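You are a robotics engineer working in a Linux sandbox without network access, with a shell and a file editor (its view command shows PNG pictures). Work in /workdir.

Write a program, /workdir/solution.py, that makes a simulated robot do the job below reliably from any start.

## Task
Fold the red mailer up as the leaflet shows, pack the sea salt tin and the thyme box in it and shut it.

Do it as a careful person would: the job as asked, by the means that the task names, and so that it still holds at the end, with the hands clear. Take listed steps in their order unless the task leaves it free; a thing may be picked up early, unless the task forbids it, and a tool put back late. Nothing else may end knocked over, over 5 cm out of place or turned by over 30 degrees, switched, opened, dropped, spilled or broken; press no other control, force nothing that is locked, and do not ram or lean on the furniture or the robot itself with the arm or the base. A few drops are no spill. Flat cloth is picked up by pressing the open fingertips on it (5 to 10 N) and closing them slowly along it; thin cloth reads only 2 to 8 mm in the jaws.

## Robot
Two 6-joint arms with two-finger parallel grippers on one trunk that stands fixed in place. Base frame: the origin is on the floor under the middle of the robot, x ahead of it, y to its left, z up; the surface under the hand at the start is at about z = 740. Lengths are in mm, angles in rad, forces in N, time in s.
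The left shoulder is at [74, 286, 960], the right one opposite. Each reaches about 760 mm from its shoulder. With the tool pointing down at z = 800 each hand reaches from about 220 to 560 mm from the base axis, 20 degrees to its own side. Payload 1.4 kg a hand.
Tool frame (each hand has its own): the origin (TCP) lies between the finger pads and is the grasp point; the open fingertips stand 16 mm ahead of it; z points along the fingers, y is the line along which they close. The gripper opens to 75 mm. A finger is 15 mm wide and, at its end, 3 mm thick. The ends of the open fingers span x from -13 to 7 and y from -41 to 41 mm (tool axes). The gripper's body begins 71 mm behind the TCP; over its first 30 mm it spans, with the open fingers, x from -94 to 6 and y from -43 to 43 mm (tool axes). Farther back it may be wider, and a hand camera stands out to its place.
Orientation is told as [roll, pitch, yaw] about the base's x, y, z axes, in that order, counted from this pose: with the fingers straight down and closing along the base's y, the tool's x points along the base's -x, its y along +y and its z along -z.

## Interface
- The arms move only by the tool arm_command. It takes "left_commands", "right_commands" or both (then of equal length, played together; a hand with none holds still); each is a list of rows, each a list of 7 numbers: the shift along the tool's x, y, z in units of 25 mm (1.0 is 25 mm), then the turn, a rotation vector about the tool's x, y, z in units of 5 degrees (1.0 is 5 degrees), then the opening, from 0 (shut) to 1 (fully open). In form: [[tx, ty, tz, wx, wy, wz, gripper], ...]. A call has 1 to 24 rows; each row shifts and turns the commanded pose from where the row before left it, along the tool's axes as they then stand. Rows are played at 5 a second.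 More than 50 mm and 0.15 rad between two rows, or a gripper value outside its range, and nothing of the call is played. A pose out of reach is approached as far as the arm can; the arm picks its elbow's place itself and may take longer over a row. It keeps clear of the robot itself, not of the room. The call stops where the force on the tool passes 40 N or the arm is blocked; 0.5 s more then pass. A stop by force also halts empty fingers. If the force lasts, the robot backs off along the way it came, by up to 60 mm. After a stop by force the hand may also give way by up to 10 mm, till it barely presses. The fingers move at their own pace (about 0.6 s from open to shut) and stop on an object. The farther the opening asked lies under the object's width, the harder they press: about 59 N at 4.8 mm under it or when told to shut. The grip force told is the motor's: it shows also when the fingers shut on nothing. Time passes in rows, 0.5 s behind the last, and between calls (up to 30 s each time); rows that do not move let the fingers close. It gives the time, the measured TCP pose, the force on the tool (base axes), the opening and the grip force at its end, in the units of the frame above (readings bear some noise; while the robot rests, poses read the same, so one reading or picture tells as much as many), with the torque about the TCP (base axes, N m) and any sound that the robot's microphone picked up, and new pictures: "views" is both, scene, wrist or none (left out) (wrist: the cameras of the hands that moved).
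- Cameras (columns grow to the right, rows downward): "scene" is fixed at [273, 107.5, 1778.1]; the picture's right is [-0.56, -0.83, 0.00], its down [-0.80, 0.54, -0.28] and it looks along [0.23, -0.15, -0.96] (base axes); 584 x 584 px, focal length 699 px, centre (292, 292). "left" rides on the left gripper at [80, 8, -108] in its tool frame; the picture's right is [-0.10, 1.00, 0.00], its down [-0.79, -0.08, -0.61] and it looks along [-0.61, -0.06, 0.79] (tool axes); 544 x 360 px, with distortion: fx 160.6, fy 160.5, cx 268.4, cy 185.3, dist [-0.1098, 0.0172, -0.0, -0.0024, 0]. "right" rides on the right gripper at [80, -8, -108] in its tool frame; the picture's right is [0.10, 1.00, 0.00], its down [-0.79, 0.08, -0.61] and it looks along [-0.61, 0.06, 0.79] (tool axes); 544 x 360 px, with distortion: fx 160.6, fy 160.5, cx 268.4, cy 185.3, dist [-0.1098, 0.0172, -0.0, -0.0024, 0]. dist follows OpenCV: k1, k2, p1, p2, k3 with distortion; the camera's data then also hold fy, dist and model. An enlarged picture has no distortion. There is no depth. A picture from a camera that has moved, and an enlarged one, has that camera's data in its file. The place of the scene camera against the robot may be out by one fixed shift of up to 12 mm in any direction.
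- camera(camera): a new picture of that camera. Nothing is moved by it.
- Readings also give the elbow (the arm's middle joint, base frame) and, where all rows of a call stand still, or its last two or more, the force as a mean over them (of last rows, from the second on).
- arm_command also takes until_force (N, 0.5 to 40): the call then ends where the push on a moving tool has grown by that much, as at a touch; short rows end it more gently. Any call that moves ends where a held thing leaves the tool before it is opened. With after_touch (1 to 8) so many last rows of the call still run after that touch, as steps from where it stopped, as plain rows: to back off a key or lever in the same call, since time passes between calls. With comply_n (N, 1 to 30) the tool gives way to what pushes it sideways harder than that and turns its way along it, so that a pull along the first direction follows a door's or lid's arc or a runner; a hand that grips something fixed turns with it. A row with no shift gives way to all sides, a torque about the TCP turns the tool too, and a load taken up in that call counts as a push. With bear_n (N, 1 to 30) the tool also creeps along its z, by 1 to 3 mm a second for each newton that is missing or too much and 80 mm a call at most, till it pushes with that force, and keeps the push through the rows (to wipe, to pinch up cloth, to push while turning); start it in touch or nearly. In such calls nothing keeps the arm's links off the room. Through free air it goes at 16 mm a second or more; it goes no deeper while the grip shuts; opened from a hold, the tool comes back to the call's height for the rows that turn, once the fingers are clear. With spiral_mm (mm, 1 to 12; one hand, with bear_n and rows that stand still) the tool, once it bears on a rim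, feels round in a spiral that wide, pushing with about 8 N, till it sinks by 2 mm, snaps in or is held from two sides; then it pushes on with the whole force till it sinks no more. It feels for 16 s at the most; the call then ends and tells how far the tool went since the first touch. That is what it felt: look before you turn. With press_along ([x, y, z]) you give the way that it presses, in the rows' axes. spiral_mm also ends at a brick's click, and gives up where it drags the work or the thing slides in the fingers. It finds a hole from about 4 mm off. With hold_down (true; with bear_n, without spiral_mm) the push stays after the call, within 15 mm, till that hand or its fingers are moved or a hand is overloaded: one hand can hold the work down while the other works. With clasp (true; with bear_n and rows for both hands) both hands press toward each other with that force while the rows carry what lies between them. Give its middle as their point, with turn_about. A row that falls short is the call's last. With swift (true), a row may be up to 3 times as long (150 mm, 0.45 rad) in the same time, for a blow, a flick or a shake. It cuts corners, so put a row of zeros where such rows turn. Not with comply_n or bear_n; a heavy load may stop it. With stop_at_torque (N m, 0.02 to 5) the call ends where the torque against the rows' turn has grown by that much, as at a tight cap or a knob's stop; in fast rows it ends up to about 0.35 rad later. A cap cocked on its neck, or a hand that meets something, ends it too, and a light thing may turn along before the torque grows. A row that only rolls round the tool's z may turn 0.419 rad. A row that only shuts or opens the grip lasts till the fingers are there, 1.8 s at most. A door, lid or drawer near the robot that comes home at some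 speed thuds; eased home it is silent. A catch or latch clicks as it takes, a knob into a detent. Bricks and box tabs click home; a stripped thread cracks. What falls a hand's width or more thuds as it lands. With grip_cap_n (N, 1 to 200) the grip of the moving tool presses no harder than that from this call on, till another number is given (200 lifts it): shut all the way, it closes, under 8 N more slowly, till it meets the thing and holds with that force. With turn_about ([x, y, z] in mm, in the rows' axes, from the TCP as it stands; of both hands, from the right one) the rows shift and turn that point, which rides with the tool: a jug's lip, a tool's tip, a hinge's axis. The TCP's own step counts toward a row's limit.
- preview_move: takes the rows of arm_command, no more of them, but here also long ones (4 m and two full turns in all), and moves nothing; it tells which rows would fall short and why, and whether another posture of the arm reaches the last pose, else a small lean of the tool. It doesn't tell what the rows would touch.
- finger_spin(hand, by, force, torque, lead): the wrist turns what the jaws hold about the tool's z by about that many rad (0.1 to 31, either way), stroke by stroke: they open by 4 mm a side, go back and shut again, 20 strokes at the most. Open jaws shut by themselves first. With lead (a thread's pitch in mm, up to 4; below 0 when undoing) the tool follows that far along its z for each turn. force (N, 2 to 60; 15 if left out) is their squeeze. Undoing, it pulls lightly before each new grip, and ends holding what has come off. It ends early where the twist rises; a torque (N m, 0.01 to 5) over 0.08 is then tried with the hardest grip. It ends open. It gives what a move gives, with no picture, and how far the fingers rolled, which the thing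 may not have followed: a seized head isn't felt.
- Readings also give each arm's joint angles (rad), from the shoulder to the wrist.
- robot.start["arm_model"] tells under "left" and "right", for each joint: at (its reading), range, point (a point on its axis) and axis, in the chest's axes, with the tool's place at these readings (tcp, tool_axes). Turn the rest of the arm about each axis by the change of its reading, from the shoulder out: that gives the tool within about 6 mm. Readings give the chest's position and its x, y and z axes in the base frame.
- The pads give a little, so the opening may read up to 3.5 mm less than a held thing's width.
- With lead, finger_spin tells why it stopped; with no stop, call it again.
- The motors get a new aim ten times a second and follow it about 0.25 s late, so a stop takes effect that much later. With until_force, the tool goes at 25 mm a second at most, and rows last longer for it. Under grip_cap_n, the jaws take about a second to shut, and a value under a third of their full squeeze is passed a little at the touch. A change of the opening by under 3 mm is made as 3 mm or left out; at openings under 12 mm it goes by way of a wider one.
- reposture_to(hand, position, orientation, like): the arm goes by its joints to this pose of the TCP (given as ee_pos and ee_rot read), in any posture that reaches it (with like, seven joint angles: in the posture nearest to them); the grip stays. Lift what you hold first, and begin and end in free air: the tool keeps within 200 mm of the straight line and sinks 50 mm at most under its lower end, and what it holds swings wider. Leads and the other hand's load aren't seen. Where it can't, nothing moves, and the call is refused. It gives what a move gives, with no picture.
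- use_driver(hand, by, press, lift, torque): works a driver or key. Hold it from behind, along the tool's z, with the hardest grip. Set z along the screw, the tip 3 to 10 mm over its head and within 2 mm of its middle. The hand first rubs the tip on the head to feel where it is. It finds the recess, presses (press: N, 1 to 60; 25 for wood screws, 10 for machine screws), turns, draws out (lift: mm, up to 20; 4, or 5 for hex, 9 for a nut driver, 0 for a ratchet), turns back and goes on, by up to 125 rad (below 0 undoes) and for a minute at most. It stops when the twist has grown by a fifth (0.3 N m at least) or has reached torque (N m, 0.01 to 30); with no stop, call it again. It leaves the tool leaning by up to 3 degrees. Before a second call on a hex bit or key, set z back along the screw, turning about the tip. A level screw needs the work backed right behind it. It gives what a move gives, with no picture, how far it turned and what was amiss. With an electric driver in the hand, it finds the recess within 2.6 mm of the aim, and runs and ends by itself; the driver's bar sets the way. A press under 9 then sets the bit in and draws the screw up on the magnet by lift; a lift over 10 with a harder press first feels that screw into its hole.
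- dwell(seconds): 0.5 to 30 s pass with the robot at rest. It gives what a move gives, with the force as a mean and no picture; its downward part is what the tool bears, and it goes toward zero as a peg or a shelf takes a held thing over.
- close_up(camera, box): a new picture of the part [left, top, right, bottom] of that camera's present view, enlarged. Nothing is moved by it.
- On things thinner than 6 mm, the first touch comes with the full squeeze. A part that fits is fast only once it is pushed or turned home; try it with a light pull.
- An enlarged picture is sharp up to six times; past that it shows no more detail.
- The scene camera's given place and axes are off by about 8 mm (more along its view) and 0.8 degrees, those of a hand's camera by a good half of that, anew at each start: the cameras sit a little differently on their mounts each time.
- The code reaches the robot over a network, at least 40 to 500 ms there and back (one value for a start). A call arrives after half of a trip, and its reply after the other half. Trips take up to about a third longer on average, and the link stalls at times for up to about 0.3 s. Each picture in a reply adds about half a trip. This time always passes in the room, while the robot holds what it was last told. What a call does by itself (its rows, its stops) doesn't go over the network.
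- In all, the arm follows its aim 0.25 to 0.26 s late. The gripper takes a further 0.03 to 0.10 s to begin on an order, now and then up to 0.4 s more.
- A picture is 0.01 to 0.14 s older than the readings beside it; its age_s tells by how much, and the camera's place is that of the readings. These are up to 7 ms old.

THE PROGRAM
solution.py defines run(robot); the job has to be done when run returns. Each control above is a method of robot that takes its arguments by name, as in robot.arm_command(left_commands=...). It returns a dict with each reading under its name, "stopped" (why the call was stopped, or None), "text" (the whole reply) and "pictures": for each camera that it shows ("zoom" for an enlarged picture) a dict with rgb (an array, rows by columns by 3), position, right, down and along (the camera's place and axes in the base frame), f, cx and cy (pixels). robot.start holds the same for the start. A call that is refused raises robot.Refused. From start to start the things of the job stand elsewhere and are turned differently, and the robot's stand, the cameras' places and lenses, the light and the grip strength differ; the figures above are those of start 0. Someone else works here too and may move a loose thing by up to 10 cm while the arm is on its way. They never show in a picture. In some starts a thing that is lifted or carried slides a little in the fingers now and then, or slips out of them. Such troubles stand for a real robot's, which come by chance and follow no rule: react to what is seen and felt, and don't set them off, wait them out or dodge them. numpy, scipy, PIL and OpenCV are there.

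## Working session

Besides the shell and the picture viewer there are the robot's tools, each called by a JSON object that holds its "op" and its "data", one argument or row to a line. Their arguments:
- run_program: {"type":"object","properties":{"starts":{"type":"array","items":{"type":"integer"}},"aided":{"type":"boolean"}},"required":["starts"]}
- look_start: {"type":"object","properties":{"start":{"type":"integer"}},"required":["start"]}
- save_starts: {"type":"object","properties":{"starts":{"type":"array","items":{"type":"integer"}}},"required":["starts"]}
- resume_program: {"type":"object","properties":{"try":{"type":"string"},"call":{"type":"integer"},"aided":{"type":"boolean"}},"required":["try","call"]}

Start 0 reads:
clock: 0.0
left_ee_pos: [263.9, 61.6, 986.5]
left_ee_rot: [-0.014, 0.002, -0.018]
left_wrist_force: [0.0, -0.3, -0.4]
left_moment: [0.0, 0.0, 0.0]
left_finger_gap: 75.1
left_finger_force: 0.1
left_joint angles: [0.763, 0.271, 0.0, 1.491, 1.372, 1.56, 0.745]
left_elbow: [126.0, 237.2, 1214.0]
right_ee_pos: [379.3, -208.6, 951.1]
right_ee_rot: [0.012, -0.002, 0.009]
right_wrist_force: [0.0, 0.7, 0.7]
right_moment: [0.02, -0.02, 0.02]
right_finger_gap: 75.1
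right_finger_force: 0.0
right_joint angles: [0.243, 0.394, 0.0, 1.466, 1.276, 1.559, 0.234]
right_elbow: [177.9, -270.9, 1203.9]
chest position: [0.1, -0.1, 960.0]
chest axes: [[1.0, 0.0, 0.0], [0.0, 1.0, 0.0], [0.0, 0.0, 1.0]]
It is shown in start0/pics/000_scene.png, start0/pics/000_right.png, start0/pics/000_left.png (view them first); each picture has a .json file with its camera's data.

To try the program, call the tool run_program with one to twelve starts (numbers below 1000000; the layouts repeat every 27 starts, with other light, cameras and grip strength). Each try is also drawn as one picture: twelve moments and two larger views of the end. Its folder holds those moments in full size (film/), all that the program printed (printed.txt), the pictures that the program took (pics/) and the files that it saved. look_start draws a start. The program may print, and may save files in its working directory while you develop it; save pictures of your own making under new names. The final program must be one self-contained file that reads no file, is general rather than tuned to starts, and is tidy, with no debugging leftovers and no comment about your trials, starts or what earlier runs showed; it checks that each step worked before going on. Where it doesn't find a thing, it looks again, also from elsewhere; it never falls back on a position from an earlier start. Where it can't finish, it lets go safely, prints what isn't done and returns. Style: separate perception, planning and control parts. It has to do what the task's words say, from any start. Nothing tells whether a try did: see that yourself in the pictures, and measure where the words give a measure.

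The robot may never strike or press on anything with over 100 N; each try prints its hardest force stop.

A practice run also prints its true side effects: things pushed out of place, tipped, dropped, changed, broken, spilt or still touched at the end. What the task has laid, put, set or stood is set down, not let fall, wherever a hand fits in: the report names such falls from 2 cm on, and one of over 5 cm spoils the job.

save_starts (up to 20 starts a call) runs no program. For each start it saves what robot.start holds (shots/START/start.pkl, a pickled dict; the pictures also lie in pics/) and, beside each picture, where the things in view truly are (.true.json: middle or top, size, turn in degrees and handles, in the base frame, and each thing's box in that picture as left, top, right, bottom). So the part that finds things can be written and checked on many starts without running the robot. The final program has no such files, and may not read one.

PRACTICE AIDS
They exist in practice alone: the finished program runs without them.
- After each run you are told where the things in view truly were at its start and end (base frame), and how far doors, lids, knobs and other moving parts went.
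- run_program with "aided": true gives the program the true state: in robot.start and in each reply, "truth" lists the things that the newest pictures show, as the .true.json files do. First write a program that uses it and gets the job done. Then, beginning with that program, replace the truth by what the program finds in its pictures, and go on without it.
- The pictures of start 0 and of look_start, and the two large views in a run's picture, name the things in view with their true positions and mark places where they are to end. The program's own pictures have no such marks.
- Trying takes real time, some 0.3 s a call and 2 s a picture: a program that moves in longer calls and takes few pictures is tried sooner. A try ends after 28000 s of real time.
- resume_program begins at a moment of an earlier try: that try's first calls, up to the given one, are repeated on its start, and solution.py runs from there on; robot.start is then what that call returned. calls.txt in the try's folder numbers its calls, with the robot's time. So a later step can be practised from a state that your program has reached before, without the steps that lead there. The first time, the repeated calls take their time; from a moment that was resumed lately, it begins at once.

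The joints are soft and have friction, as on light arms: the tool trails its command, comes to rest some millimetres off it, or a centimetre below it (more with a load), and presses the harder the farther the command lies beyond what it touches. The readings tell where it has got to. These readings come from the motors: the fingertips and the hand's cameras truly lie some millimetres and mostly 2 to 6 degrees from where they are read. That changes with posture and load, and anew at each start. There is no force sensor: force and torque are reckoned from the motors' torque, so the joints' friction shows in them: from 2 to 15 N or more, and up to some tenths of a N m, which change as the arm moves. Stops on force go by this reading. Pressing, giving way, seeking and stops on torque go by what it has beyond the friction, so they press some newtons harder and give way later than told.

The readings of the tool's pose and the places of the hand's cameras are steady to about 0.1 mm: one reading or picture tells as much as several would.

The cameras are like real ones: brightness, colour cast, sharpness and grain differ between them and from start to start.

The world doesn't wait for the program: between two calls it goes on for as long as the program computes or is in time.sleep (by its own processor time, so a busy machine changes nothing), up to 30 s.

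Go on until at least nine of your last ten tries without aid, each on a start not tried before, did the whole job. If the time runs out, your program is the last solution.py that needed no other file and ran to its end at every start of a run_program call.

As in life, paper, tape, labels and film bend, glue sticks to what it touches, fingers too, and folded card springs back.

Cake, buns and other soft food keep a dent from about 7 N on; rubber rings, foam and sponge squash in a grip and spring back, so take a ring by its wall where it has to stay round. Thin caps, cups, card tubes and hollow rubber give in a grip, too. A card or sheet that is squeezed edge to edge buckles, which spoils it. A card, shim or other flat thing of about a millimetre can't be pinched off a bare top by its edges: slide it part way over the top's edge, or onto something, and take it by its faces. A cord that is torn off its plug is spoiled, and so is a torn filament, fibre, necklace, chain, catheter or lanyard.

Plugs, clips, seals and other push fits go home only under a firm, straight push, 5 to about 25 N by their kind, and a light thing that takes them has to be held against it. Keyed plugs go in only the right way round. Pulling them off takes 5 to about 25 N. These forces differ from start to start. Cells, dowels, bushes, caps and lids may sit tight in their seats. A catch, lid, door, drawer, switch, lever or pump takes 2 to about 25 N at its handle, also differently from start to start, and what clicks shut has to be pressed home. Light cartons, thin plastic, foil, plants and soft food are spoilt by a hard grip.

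```bash
cd /workdir; ls -laR . | head -50; cat start0/pics/*.json; nproc; free -g; python3 -c "import cv2, numpy, scipy; print(cv2.__version__, numpy.__version__, scipy.__version__)"
```

```text
.:
total 16
drwxr-xr-x  4 agent agent 4096 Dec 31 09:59 .
drwxr-xr-x 22 root  root  4096 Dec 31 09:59 ..
drwxr-xr-x  2 agent agent 4096 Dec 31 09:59 pics
drwxr-xr-x  3 agent agent 4096 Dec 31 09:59 start0

./pics:
total 8
drwxr-xr-x 2 agent agent 4096 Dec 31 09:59 .
drwxr-xr-x 4 agent agent 4096 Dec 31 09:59 ..

./start0:
total 12
drwxr-xr-x 3 agent agent 4096 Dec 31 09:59 .
drwxr-xr-x 4 agent agent 4096 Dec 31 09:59 ..
drwxr-xr-x 2 agent agent 4096 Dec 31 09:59 pics

./start0/pics:
total 1080
drwxr-xr-x 2 agent agent   4096 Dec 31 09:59 .
drwxr-xr-x 3 agent agent   4096 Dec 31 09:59 ..
-rw-r--r-- 1 agent agent    274 Jan  1  1970 000_left.json
-rw-r--r-- 1 agent agent 294965 Jan  1  1970 000_left.png
-rw-r--r-- 1 agent agent    271 Jan  1  1970 000_right.json
-rw-r--r-- 1 agent agent 279455 Jan  1  1970 000_right.png
-rw-r--r-- 1 agent agent    196 Jan  1  1970 000_scene.json
-rw-r--r-- 1 agent agent 501285 Jan  1  1970 000_scene.png
{"position": [183.5, 72.3, 1095.0], "right": [0.1136, 0.9935, -0.0131], "down": [0.7869, -0.0819, 0.6116], "along": [0.6065, -0.0798, -0.7911], "f": 160.6, "cx": 268.4, "cy": 185.3, "fy": 160.5, "dist": [-0.1098, 0.0172, -0.0, -0.0024, 0], "model": "radial", "age_s": 0.039}{"position": [298.2, -218.9, 1058.0], "right": [-0.1061, 0.9942, 0.0124], "down": [0.785, 0.0761, 0.6148], "along": [0.6104, 0.075, -0.7885], "f": 160.6, "cx": 268.4, "cy": 185.3, "fy": 160.5, "dist": [-0.1098, 0.0172, -0.0, -0.0024, 0], "model": "radial", "age_s": 0.03}{"position": [273.0, 107.5, 1778.1], "right": [-0.5568, -0.8306, 0.0], "down": [-0.7986, 0.5354, -0.275], "along":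 [0.2284, -0.1531, -0.9615], "f": 699.3, "cx": 292.0, "cy": 292.0, "age_s": 0.055}2
               total        used        free      shared  buff/cache   available
Mem:               3           0           3           0           0           3
Swap:              0           0           0
4.12.0 2.3.5 1.16.1
```

View /workdir/start0/pics/000_scene.png

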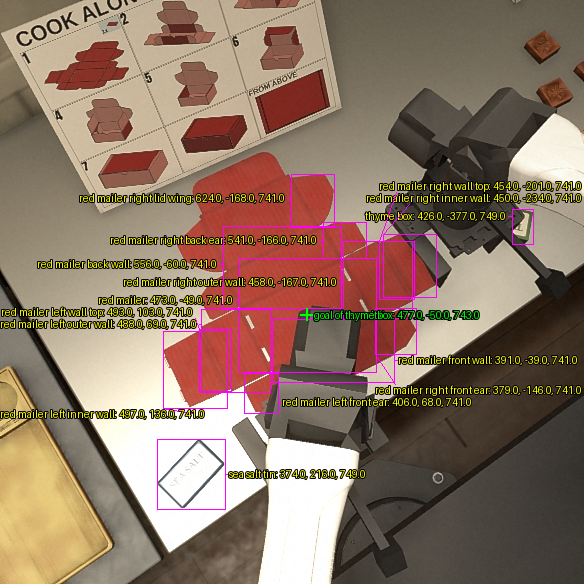

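View /workdir/start0/pics/000_right.png

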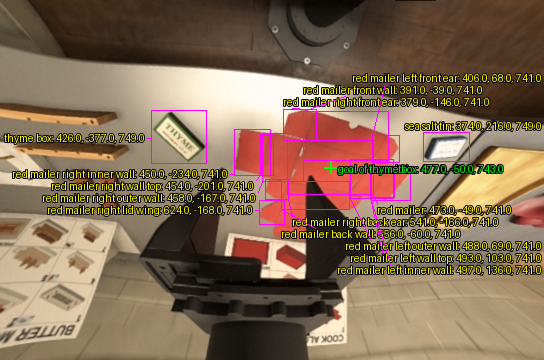

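View /workdir/start0/pics/000_left.png

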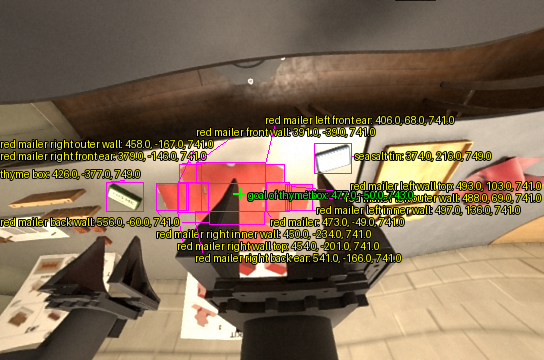

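{"op": "save_starts", "data": {
  "starts": [0,1,2,3,4,5,6,7,8,9,10,11,12,13]
}}

```text
shots/0: start.pkl, pics/000_scene.true.json, pics/000_right.true.json, pics/000_left.true.json
shots/1: start.pkl, pics/000_scene.true.json, pics/000_right.true.json, pics/000_left.true.json
shots/2: start.pkl, pics/000_scene.true.json, pics/000_right.true.json, pics/000_left.true.json
shots/3: start.pkl, pics/000_scene.true.json, pics/000_right.true.json, pics/000_left.true.json
shots/4: start.pkl, pics/000_scene.true.json, pics/000_right.true.json, pics/000_left.true.json
shots/5: start.pkl, pics/000_scene.true.json, pics/000_right.true.json, pics/000_left.true.json
shots/6: start.pkl, pics/000_scene.true.json, pics/000_right.true.json, pics/000_left.true.json
shots/7: start.pkl, pics/000_scene.true.json, pics/000_right.true.json, pics/000_left.true.json
shots/8: start.pkl, pics/000_scene.true.json, pics/000_right.true.json, pics/000_left.true.json
shots/9: start.pkl, pics/000_scene.true.json, pics/000_right.true.json, pics/000_left.true.json
shots/10: start.pkl, pics/000_scene.true.json, pics/000_right.true.json, pics/000_left.true.json
shots/11: start.pkl, pics/000_scene.true.json, pics/000_right.true.json, pics/000_left.true.json
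shots/12: start.pkl, pics/000_scene.true.json, pics/000_right.true.json, pics/000_left.true.json
shots/13: start.pkl, pics/000_scene.true.json, pics/000_right.true.json, pics/000_left.true.json
```

```bash
cd /workdir; ls shots/0 shots/0/pics; python3 -c "
import json
d=json.load(open('shots/0/pics/000_scene.true.json'))
print(type(d))
for t in (d if isinstance(d,list) else d.items()): print(t)
import pickle
s=pickle.load(open('shots/0/start.pkl','rb'))
for k,v in s.items():
    if k=='pictures':
        for c,p in v.items(): print(c,{a:(b if a!='rgb' else b.shape) for a,b in p.items()})
    else: print(k,v)
"
```

```text
shots/0:
pics
start.pkl

shots/0/pics:
000_left.json
000_left.png
000_left.true.json
000_right.json
000_right.png
000_right.true.json
000_scene.json
000_scene.png
000_scene.true.json
<class 'dict'>
('time_s', 0.0)
('things', [{'name': 'red mailer', 'centre': [473.0, -49.0, 741.0], 'size': [176.0, 105.0, 3.0], 'yaw': -97.0, 'tilt': 0, 'foot_top_z': [740.0, 743.0], 'box': [239, 258, 376, 372]}, {'name': 'sea salt tin', 'centre': [374.0, 216.0, 749.0], 'size': [84.0, 52.0, 18.0], 'yaw': -77.0, 'tilt': 0, 'foot_top_z': [740.0, 758.0], 'box': [157, 439, 225, 509]}, {'name': 'red mailer inside', 'top': [477.0, -50.0, 743.0], 'size': [132.0, 78.0], 'yaw': -97.0}, {'name': 'thyme box', 'centre': [426.0, -377.0, 749.0], 'size': [90.0, 48.0, 18.0], 'yaw': 42.0, 'tilt': 0, 'foot_top_z': [740.0, 758.0], 'box': [512, 209, 533, 244]}, {'name': 'red mailer right front ear', 'centre': [379.0, -146.0, 741.0], 'handles': [[381.0, -164.0, 741.0]], 'moves': 'turns', 'axis': [-0.99, 0.13, 0.0], 'pivot': [380.0, -123.0, 741.0], 'now': -0.0, 'shut_open': [90.0, 0.0], 'box': [375, 308, 416, 354]}, {'name': 'red mailer right inner wall', 'centre': [450.0, -234.0, 741.0], 'handles':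 [[447.0, -256.0, 741.0]], 'moves': 'turns', 'axis': [-0.99, 0.13, 0.0], 'pivot': [454.0, -204.0, 741.0], 'now': 0.0, 'shut_open': [90.0, 0.0], 'box': [383, 234, 436, 297]}, {'name': 'red mailer right wall top', 'centre': [454.0, -201.0, 741.0], 'moves': 'turns', 'axis': [-0.99, 0.13, 0.0], 'pivot': [455.0, -197.0, 741.0], 'now': 0.0, 'shut_open': [90.0, 0.0], 'box': [379, 241, 414, 299]}, {'name': 'red mailer right outer wall', 'centre': [458.0, -167.0, 741.0], 'moves': 'turns', 'axis': [-0.99, 0.13, 0.0], 'pivot': [462.0, -137.0, 741.0], 'now': -0.0, 'shut_open': [90.0, 0.0], 'box': [343, 241, 412, 318]}, {'name': 'red mailer right back ear', 'centre': [541.0, -166.0, 741.0], 'handles': [[535.0, -183.0, 741.0]], 'moves': 'turns', 'axis': [-0.99, 0.13, 0.0], 'pivot': [546.0, -144.0, 741.0], 'now': 0.0, 'shut_open': [90.0, 0.0], 'box': [323, 222, 366, 258]}, {'name': 'red mailer front wall', 'centre': [391.0, -39.0, 741.0], 'moves': 'turns', 'axis': [0.13, 0.99, 0.0], 'pivot': [421.0, -42.0, 741.0], 'now': 0.0, 'shut_open': [90.0, 0.0], 'box': [272, 319, 394, 382]}, {'name': 'red mailer left front ear', 'centre': [406.0, 68.0, 741.0], 'handles': [[412.0, 85.0, 741.0]], 'moves': 'turns', 'axis': [0.99, -0.13, 0.0], 'pivot': [401.0, 46.0, 741.0], 'now': -0.0, 'shut_open': [90.0, 0.0], 'box': [244, 373, 278, 413]}, {'name': 'red mailer back wall', 'centre': [556.0, -60.0, 741.0], 'moves': 'turns', 'axis': [-0.13, -0.99, 0.0], 'pivot': [526.0, -56.0, 741.0], 'now': -0.0, 'shut_open': [90.0, 0.0], 'box': [223, 226, 341, 308]}, {'name': 'red mailer right lid wing', 'centre': [624.0, -168.0, 741.0], 'handles': [[632.0, -191.0, 741.0]], 'moves': 'turns', 'axis': [-0.99, 0.13, 0.0], 'pivot': [625.0, -146.0, 741.0], 'now': 0.0, 'shut_open': [90.0, 0.0], 'box': [291, 174, 334, 227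]}, {'name': 'red mailer left outer wall', 'centre': [488.0, 69.0, 741.0], 'moves': 'turns', 'axis': [0.99, -0.13, 0.0], 'pivot': [485.0, 38.0, 741.0], 'now': -0.0, 'shut_open': [90.0, 0.0], 'box': [201, 309, 270, 392]}, {'name': 'red mailer left wall top', 'centre': [493.0, 103.0, 741.0], 'moves': 'turns', 'axis': [0.99, -0.13, 0.0], 'pivot': [492.0, 99.0, 741.0], 'now': 0.0, 'shut_open': [90.0, 0.0], 'box': [199, 329, 231, 391]}, {'name': 'red mailer left inner wall', 'centre': [497.0, 136.0, 741.0], 'handles': [[500.0, 158.0, 741.0]], 'moves': 'turns', 'axis': [0.99, -0.13, 0.0], 'pivot': [493.0, 106.0, 741.0], 'now': 0.0, 'shut_open': [90.0, 0.0], 'box': [163, 331, 227, 408]}])
stopped None
text clock: 0.0
left_ee_pos: [263.9, 61.6, 986.5]
left_ee_rot: [-0.014, 0.002, -0.018]
left_wrist_force: [0.0, -0.3, -0.4]
left_moment: [0.0, 0.0, 0.0]
left_finger_gap: 75.1
left_finger_force: 0.1
left_joint angles: [0.763, 0.271, 0.0, 1.491, 1.372, 1.56, 0.745]
left_elbow: [126.0, 237.2, 1214.0]
right_ee_pos: [379.3, -208.6, 951.1]
right_ee_rot: [0.012, -0.002, 0.009]
right_wrist_force: [0.0, 0.7, 0.7]
right_moment: [0.02, -0.02, 0.02]
right_finger_gap: 75.1
right_finger_force: 0.0
right_joint angles: [0.243, 0.394, 0.0, 1.466, 1.276, 1.559, 0.234]
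right_elbow: [177.9, -270.9, 1203.9]
chest position: [0.1, -0.1, 960.0]
chest axes: [[1.0, 0.0, 0.0], [0.0, 1.0, 0.0], [0.0, 0.0, 1.0]]
clock 0.0
left_ee_pos [263.9, 61.6, 986.5]
left_ee_rot [-0.014, 0.002, -0.018]
left_wrist_force [0.0, -0.3, -0.4]
left_moment [0.0, 0.0, 0.0]
left_finger_gap 75.1
left_finger_force 0.1
left_joint angles [0.763, 0.271, 0.0, 1.491, 1.372, 1.56, 0.745]
left_elbow [126.0, 237.2, 1214.0]
right_ee_pos [379.3, -208.6, 951.1]
right_ee_rot [0.012, -0.002, 0.009]
right_wrist_force [0.0, 0.7, 0.7]
right_moment [0.02, -0.02, 0.02]
right_finger_gap 75.1
right_finger_force 0.0
right_joint angles [0.243, 0.394, 0.0, 1.466, 1.276, 1.559, 0.234]
right_elbow [177.9, -270.9, 1203.9]
chest position [0.1, -0.1, 960.0]
chest axes [[1.0, 0.0, 0.0], [0.0, 1.0, 0.0], [0.0, 0.0, 1.0]]
scene {'position': array([ 273. ,  107.5, 1778.1]), 'right': array([-0.5568, -0.8306,  0.    ]), 'down': array([-0.7986,  0.5354, -0.275 ]), 'along': array([ 0.2284, -0.1531, -0.9615]), 'f': 699.3, 'cx': 292.0, 'cy': 292.0, 'age_s': 0.055, 'rgb': (584, 584, 3)}
right {'position': array([ 298.2, -218.9, 1058. ]), 'right': array([-0.1061,  0.9942,  0.0124]), 'down': array([0.785 , 0.0761, 0.6148]), 'along': array([ 0.6104,  0.075 , -0.7885]), 'f': 160.6, 'cx': 268.4, 'cy': 185.3, 'fy': 160.5, 'dist': array([-0.1098,  0.0172, -0.    , -0.0024,  0.    ]), 'model': 'radial', 'age_s': 0.03, 'rgb': (360, 544, 3)}
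left {'position': array([ 183.5,   72.3, 1095. ]), 'right': array([ 0.1136,  0.9935, -0.0131]), 'down': array([ 0.7869, -0.0819,  0.6116]), 'along': array([ 0.6065, -0.0798, -0.7911]), 'f': 160.6, 'cx': 268.4, 'cy': 185.3, 'fy': 160.5, 'dist': array([-0.1098,  0.0172, -0.    , -0.0024,  0.    ]), 'model': 'radial', 'age_s': 0.039, 'rgb': (360, 544, 3)}
arm_model {'left': {'at': [0.76236, 0.27122, 0.0, 1.49103, 1.37165, 1.55998, 0.74543], 'range': [[-2.58309, 3.01942], [-1.53589, 2.05949], [0.0, 0.0], [0.03491, 3.05433], [-1.53589, 1.53589], [0.03491, 3.10669], [-2.05949, 2.05949]], 'point': [[60.0, 300.0, -40.9], [74.4, 286.2, 0.0], [74.4, 286.2, 0.0], [125.6, 237.3, 254.3], [307.8, 63.3, 266.6], [336.8, 35.7, 193.0], [308.2, 62.5, 157.3]], 'axis': [[0.0, 0.0, -1.0], [0.6906, 0.7233, 0.0], [0.0, 0.0, 0.0], [0.6906, 0.7233, 0.0], [0.6906, 0.7233, 0.0], [0.7232, -0.6906, 0.0077], [0.0019, 0.0131, 0.9999]], 'slides': [False, False, False, False, False, False, False], 'tcp': [263.9, 61.5, 26.4], 'tool_axes': [[-0.9999, 0.0169, 0.0017], [0.0169, 0.9998, -0.0131], [-0.0019, -0.0131, -0.9999]]}, 'right': {'at': [0.2419, 0.39357, 0.0, 1.4659, 1.27671, 1.55893, 0.23387], 'range': [[-2.58309, 3.01942], [-1.53589, 2.05949], [0.0, 0.0], [0.03491, 3.05433], [-1.53589, 1.53589], [0.03491, 3.10669], [-2.05949, 2.05949]], 'point': [[60.0, -300.0, -40.9], [79.4, -295.2, 0.0], [79.4, -295.2, 0.0], [177.7, -270.9, 243.8], [422.3, -210.6, 231.6], [461.1, -201.0, 157.8], [422.8, -210.0, 122.3]], 'axis': [[0.0, 0.0, 1.0], [-0.2396, 0.9709, 0.0], [0.0, 0.0, 0.0], [-0.2396, 0.9709, 0.0], [-0.2396, 0.9709, 0.0], [-0.9709, -0.2396, -0.0054], [0.0024, 0.0127, -0.9999]], 'slides': [False, False, False, False, False, False, False], 'tcp': [379.1, -208.7, -8.8], 'tool_axes': [[-1.0, -0.0081, -0.0025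], [-0.0081, 0.9999, 0.0127], [0.0024, 0.0127, -0.9999]]}}
```

{"op": "save_starts", "data": {
  "starts": [14,15,16,17,18,19,20,21,22,23,24,25,26]
}}

```text
shots/14: start.pkl, pics/000_scene.true.json, pics/000_right.true.json, pics/000_left.true.json
shots/15: start.pkl, pics/000_scene.true.json, pics/000_right.true.json, pics/000_left.true.json
shots/16: start.pkl, pics/000_scene.true.json, pics/000_right.true.json, pics/000_left.true.json
shots/17: start.pkl, pics/000_scene.true.json, pics/000_right.true.json, pics/000_left.true.json
shots/18: start.pkl, pics/000_scene.true.json, pics/000_right.true.json, pics/000_left.true.json
shots/19: start.pkl, pics/000_scene.true.json, pics/000_right.true.json, pics/000_left.true.json
shots/20: start.pkl, pics/000_scene.true.json, pics/000_right.true.json, pics/000_left.true.json
shots/21: start.pkl, pics/000_scene.true.json, pics/000_right.true.json, pics/000_left.true.json
shots/22: start.pkl, pics/000_scene.true.json, pics/000_right.true.json, pics/000_left.true.json
shots/23: start.pkl, pics/000_scene.true.json, pics/000_right.true.json, pics/000_left.true.json
shots/24: start.pkl, pics/000_scene.true.json, pics/000_right.true.json, pics/000_left.true.json
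shots/25: start.pkl, pics/000_scene.true.json, pics/000_right.true.json, pics/000_left.true.json
shots/26: start.pkl, pics/000_scene.true.json, pics/000_right.true.json, pics/000_left.true.json
```

```bash
cd /workdir; cat > mont.py <<'E'
import sys, cv2, numpy as np
def mont(files, out, cols=3, scale=1.0, label=True):
    ims=[]
    for f in files:
        im=cv2.imread(f) if isinstance(f,str) else f
        if scale!=1: im=cv2.resize(im,None,fx=scale,fy=scale,interpolation=cv2.INTER_AREA if scale<1 else cv2.INTER_CUBIC)
        if label and isinstance(f,str): cv2.putText(im,f[-34:],(3,14),0,0.45,(0,255,255),1)
        ims.append(im)
    h=max(i.shape[0] for i in ims); w=max(i.shape[1] for i in ims)
    rows=(len(ims)+cols-1)//cols
    M=np.zeros((rows*h,cols*w,3),np.uint8)
    for k,i in enumerate(ims):
        M[k//cols*h:k//cols*h+i.shape[0],k%cols*w:k%cols*w+i.shape[1]]=i
    cv2.imwrite(out,M)
if __name__=='__main__':
    mont(sys.argv[4:],sys.argv[1],int(sys.argv[2]),float(sys.argv[3]))
E
python3 mont.py /tmp/m.png 3 1 $(for i in 0 1 2 3 4 5 6 7 8; do echo shots/$i/pics/000_scene.png; done)
python3 - <<'E'
import json,pickle
for i in range(27):
    th={}
    for c in ['scene','left','right']:
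        for t in json.load(open(f'shots/{i}/pics/000_{c}.true.json'))['things']: th[t['name']]=t
    s=pickle.load(open(f'shots/{i}/start.pkl','rb'))
    o=[]
    for n,t in th.items():
        if 'moves' not in t and 'inside' not in n: o.append(f"{n}:{[int(x) for x in t['centre']]} {[int(x) for x in t['size']]} {t['yaw']:.0f}")
    print(i,' | '.join(sorted(o)), s['pictures']['scene']['position'].round())
E
```

```text
0 red mailer:[473, -49, 741] [176, 105, 3] -97 | sea salt tin:[374, 216, 749] [84, 52, 18] -77 | thyme box:[426, -377, 749] [90, 48, 18] 42 [ 273.  108. 1778.]
1 carved tile:[550, -490, 748] [41, 41, 16] -96 | grooved side:[460, -505, 764] [198, 13, 48] -90 | red mailer:[418, 39, 741] [176, 105, 3] -77 | sea salt tin:[410, 328, 749] [84, 52, 18] 42 | thyme box:[574, -185, 749] [90, 48, 18] 106 [ 313. -205. 1793.]
2 bamboo tray:[399, 430, 750] [258, 300, 20] -90 | red mailer:[312, -124, 741] [176, 105, 3] -118 | sea salt tin:[503, 97, 749] [84, 52, 18] -165 | thyme box:[262, -390, 749] [90, 48, 18] 76 [ 136.  -25. 1801.]
3 carved tile:[499, -490, 748] [41, 41, 16] -96 | grooved side:[410, -505, 764] [198, 13, 48] -90 | red mailer:[395, 116, 741] [176, 105, 3] -111 | sea salt tin:[611, 230, 749] [84, 52, 18] -33 | thyme box:[496, -258, 749] [90, 48, 18] -18 [ 310.  -60. 1758.]
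4 carved tile:[580, -480, 748] [41, 41, 16] -88 | grooved side:[340, -455, 764] [198, 13, 48] 90 | red mailer:[416, 174, 741] [176, 105, 3] -148 | sea salt tin:[316, 347, 749] [84, 52, 18] 97 | thyme box:[511, -260, 749] [90, 48, 18] -115 [ 122. -189. 1799.]
5 carved tile:[450, -440, 748] [41, 41, 16] -96 | grooved side:[360, -455, 764] [198, 13, 48] -90 | red mailer:[507, 4, 741] [176, 105, 3] 83 | sea salt tin:[290, 331, 749] [84, 52, 18] 61 | thyme box:[461, -302, 749] [90, 48, 18] -6 [ 214. -225. 1791.]
6 red mailer:[354, 18, 741] [176, 105, 3] -96 | sea salt tin:[536, 215, 749] [84, 52, 18] 65 | thyme box:[386, -290, 749] [90, 48, 18] -130 [ -57.  263. 2042.]
7 bamboo tray:[500, 480, 750] [258, 300, 20] -90 | red mailer:[482, -90, 741] [176, 105, 3] -92 | sea salt tin:[514, 221, 749] [84, 52, 18] 95 | thyme box:[637, -289, 749] [90, 48, 18] -11 [ 302.  583. 1597.]
8 bamboo tray:[400, 480, 750] [258, 300, 20] -90 | carved tile:[529, -630, 748] [41, 41, 16] -88 | grooved side:[360, -605, 764] [198, 13, 48] -90 | marble mold base:[420, -860, 758] [240, 120, 36] -90 | red mailer:[346, -27, 741] [176, 105, 3] -136 | sea salt tin:[377, 183, 749] [84, 52, 18] 9 | thyme box:[410, -434, 749] [90, 48, 18] 120 [ 129.   76. 1817.]
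9 carved tile:[499, -620, 748] [41, 41, 16] -86 | grooved side:[410, -555, 764] [198, 13, 48] -90 | red mailer:[419, -27, 741] [176, 105, 3] -90 | sea salt tin:[388, 271, 749] [84, 52, 18] 149 | thyme box:[570, -241, 749] [90, 48, 18] -82 [ 181. -243. 1740.]
10 bamboo tray:[450, 580, 750] [258, 300, 20] -90 | carved tile:[579, -530, 748] [41, 41, 16] -88 | grooved side:[410, -505, 764] [198, 13, 48] -90 | marble mold base:[470, -760, 758] [240, 120, 36] -90 | red mailer:[364, 23, 741] [176, 105, 3] -74 | sea salt tin:[519, 289, 749] [84, 52, 18] -152 | thyme box:[482, -246, 749] [90, 48, 18] -106 [ 113. -150. 2145.]
11 bamboo tray:[450, 480, 750] [258, 300, 20] -90 | red mailer:[390, -9, 741] [176, 105, 3] -103 | sea salt tin:[539, 203, 749] [84, 52, 18] 22 | thyme box:[446, -418, 749] [90, 48, 18] 39 [ 125.   22. 2146.]
12 bamboo tray:[500, 530, 750] [258, 300, 20] -90 | red mailer:[444, 19, 741] [176, 105, 3] -109 | sea salt tin:[633, 244, 749] [84, 52, 18] -18 | thyme box:[532, -337, 749] [90, 48, 18] -167 [ 302.  334. 1766.]
13 bamboo tray:[499, 530, 750] [258, 300, 20] -90 | carved tile:[550, -620, 748] [41, 41, 16] -86 | grooved side:[460, -555, 764] [198, 13, 48] -90 | red mailer:[414, -38, 741] [176, 105, 3] -59 | sea salt tin:[662, 226, 749] [84, 52, 18] 129 | thyme box:[504, -331, 749] [90, 48, 18] -157 [ 243. -251. 1795.]
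14 bamboo tray:[450, 480, 750] [258, 300, 20] -90 | red mailer:[391, -56, 741] [176, 105, 3] -107 | sea salt tin:[580, 177, 749] [84, 52, 18] -19 | thyme box:[636, -287, 749] [90, 48, 18] -73 [ 142.  278. 1781.]
15 bamboo tray:[500, 530, 750] [258, 300, 20] -90 | carved tile:[549, -620, 748] [41, 41, 16] -86 | grooved side:[460, -555, 764] [198, 13, 48] -90 | red mailer:[457, -70, 741] [176, 105, 3] 69 | sea salt tin:[557, 287, 749] [84, 52, 18] 161 | thyme box:[548, -290, 749] [90, 48, 18] 152 [ 224.   78. 1860.]
16 bamboo tray:[550, 480, 750] [258, 300, 20] -90 | carved tile:[599, -590, 748] [41, 41, 16] -96 | grooved side:[510, -605, 764] [198, 13, 48] -90 | red mailer:[488, -40, 741] [176, 105, 3] -78 | sea salt tin:[743, 226, 749] [84, 52, 18] 4 | thyme box:[472, -283, 749] [90, 48, 18] -21 [ 390.  555. 1696.]
17 carved tile:[549, -620, 748] [41, 41, 16] -86 | grooved side:[460, -555, 764] [198, 13, 48] -90 | red mailer:[489, -61, 741] [176, 105, 3] -118 | sea salt tin:[580, 221, 749] [84, 52, 18] -113 | thyme box:[562, -411, 749] [90, 48, 18] 65 [ 280. -277. 1763.]
18 bamboo tray:[500, 580, 750] [258, 300, 20] -90 | carved tile:[629, -530, 748] [41, 41, 16] -88 | grooved side:[460, -505, 764] [198, 13, 48] -90 | marble mold base:[520, -760, 758] [240, 120, 36] -90 | red mailer:[487, -63, 741] [176, 105, 3] 30 | sea salt tin:[613, 326, 749] [84, 52, 18] -63 | thyme box:[685, -188, 749] [90, 48, 18] 160 [ 222.   98. 1854.]
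19 grooved side:[410, -655, 764] [198, 13, 48] -90 | red mailer:[400, -76, 741] [176, 105, 3] -119 | sea salt tin:[403, 192, 749] [84, 52, 18] 45 | thyme box:[528, -396, 749] [90, 48, 18] -40 [  84. -347. 2060.]
20 bamboo tray:[450, 430, 750] [258, 300, 20] -90 | carved tile:[579, -680, 748] [41, 41, 16] -88 | grooved side:[410, -655, 764] [198, 13, 48] -90 | red mailer:[374, -174, 741] [176, 105, 3] 34 | sea salt tin:[592, 112, 749] [84, 52, 18] 168 | thyme box:[488, -400, 749] [90, 48, 18] 105 [ 155. -323. 1808.]
21 red mailer:[441, 145, 741] [176, 105, 3] 139 | sea salt tin:[326, 379, 749] [84, 52, 18] 164 | thyme box:[403, -179, 749] [90, 48, 18] 66 [ 190.  181. 1751.]
22 red mailer:[417, 55, 741] [176, 105, 3] -150 | sea salt tin:[337, 337, 749] [84, 52, 18] 159 | thyme box:[307, -192, 749] [90, 48, 18] -171 [ 100.  126. 1736.]
23 bamboo tray:[450, 480, 750] [258, 300, 20] -90 | carved tile:[579, -630, 748] [41, 41, 16] -88 | grooved side:[410, -605, 764] [198, 13, 48] -90 | marble mold base:[470, -860, 758] [240, 120, 36] -90 | red mailer:[368, -76, 741] [176, 105, 3] -98 | sea salt tin:[533, 154, 749] [84, 52, 18] -153 | thyme box:[419, -373, 749] [90, 48, 18] 79 [  33.  822. 1051.]
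24 carved tile:[499, -520, 748] [41, 41, 16] -86 | grooved side:[410, -455, 764] [198, 13, 48] -90 | red mailer:[482, 37, 741] [176, 105, 3] 113 | sea salt tin:[328, 293, 749] [84, 52, 18] -7 | thyme box:[429, -250, 749] [90, 48, 18] -127 [ 117.  -68. 1747.]
25 bamboo tray:[450, 580, 750] [258, 300, 20] -90 | carved tile:[579, -530, 748] [41, 41, 16] -88 | grooved side:[410, -505, 764] [198, 13, 48] -90 | marble mold base:[470, -760, 758] [240, 120, 36] -90 | red mailer:[424, -32, 741] [176, 105, 3] -123 | sea salt tin:[586, 257, 749] [84, 52, 18] -84 | thyme box:[586, -309, 749] [90, 48, 18] 10 [ 218.  115. 1843.]
26 carved tile:[449, -590, 748] [41, 41, 16] -96 | grooved side:[360, -605, 764] [198, 13, 48] -90 | red mailer:[344, -24, 741] [176, 105, 3] -56 | sea salt tin:[445, 256, 749] [84, 52, 18] -143 | thyme box:[366, -441, 749] [90, 48, 18] -29 [  66. -184. 1742.]
```

View /tmp/m.png

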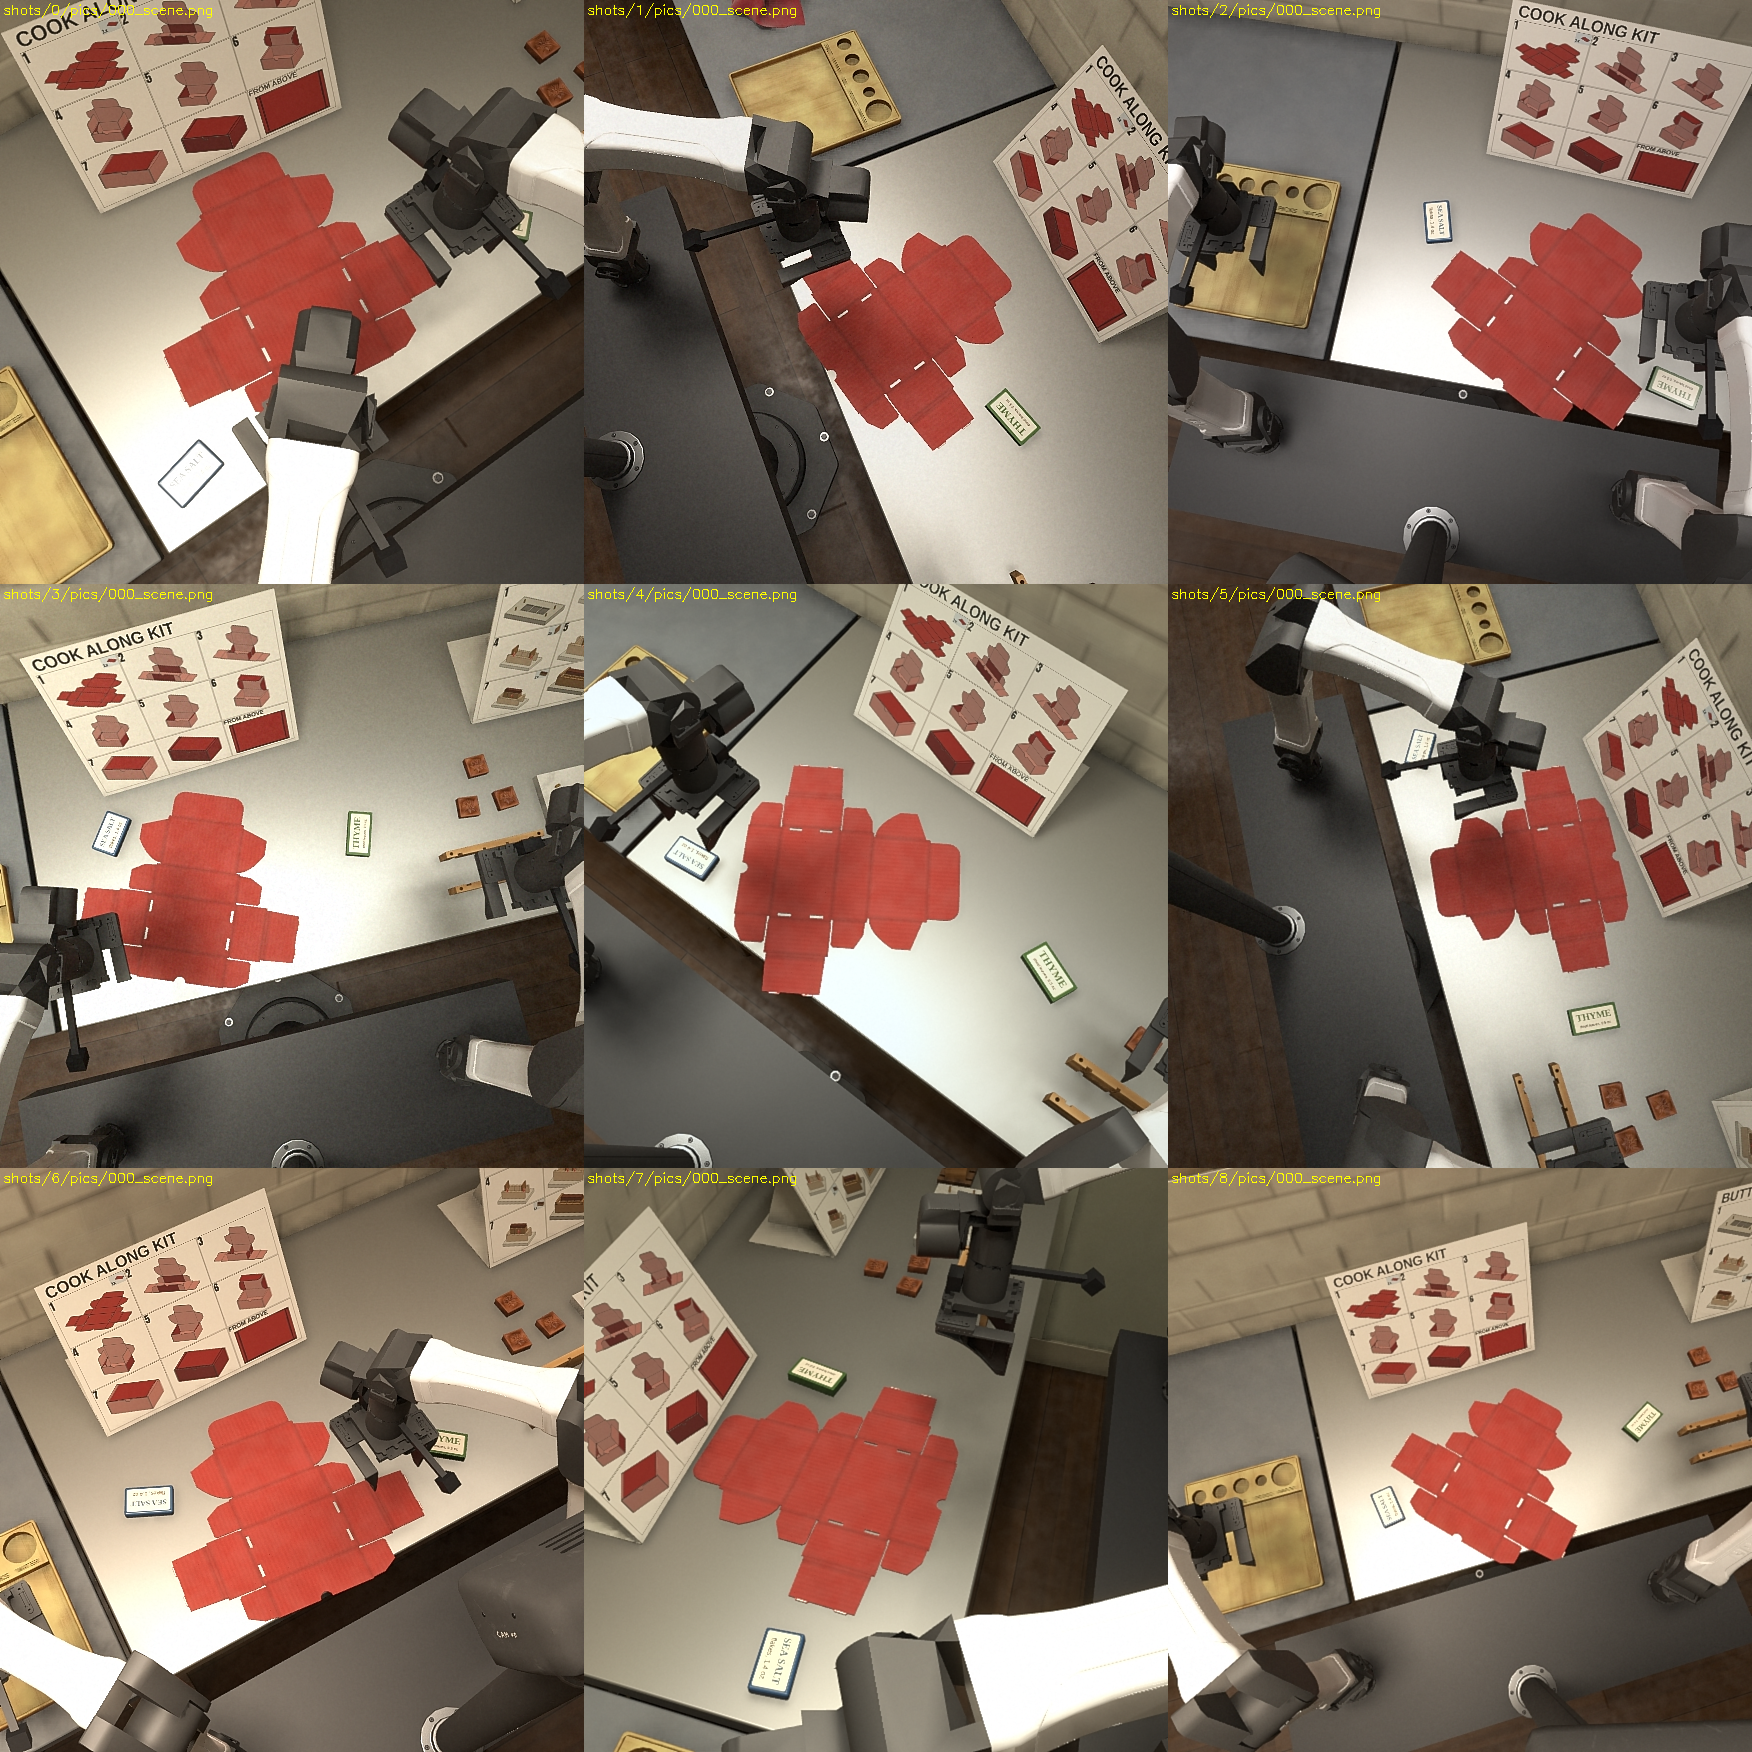

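```bash
cd /workdir; python3 mont.py /tmp/m.png 5 0.66 $(for i in $(seq 9 26); do echo shots/$i/pics/000_scene.png; done)
cat > solution.py <<'E'
import numpy as np, json
def run(robot):
    print([m for m in dir(robot) if not m.startswith('_')])
    for t in robot.start.get('truth',[]): print(t)
    r=robot.close_up(camera='scene', box=[310,0,584,210])
    print(r['text'])
    print({k:(v if k!='rgb' else v.shape) for k,v in r['pictures']['zoom'].items()})
    for b in ([330,25,450,125],[410,30,560,160],[320,110,440,180],[400,120,540,200],[250,200,490,440],[250,240,350,340],[350,330,460,440],[350,200,480,330]):
        r=robot.close_up(camera='scene', box=b)
E
```

```text
(no output)
```

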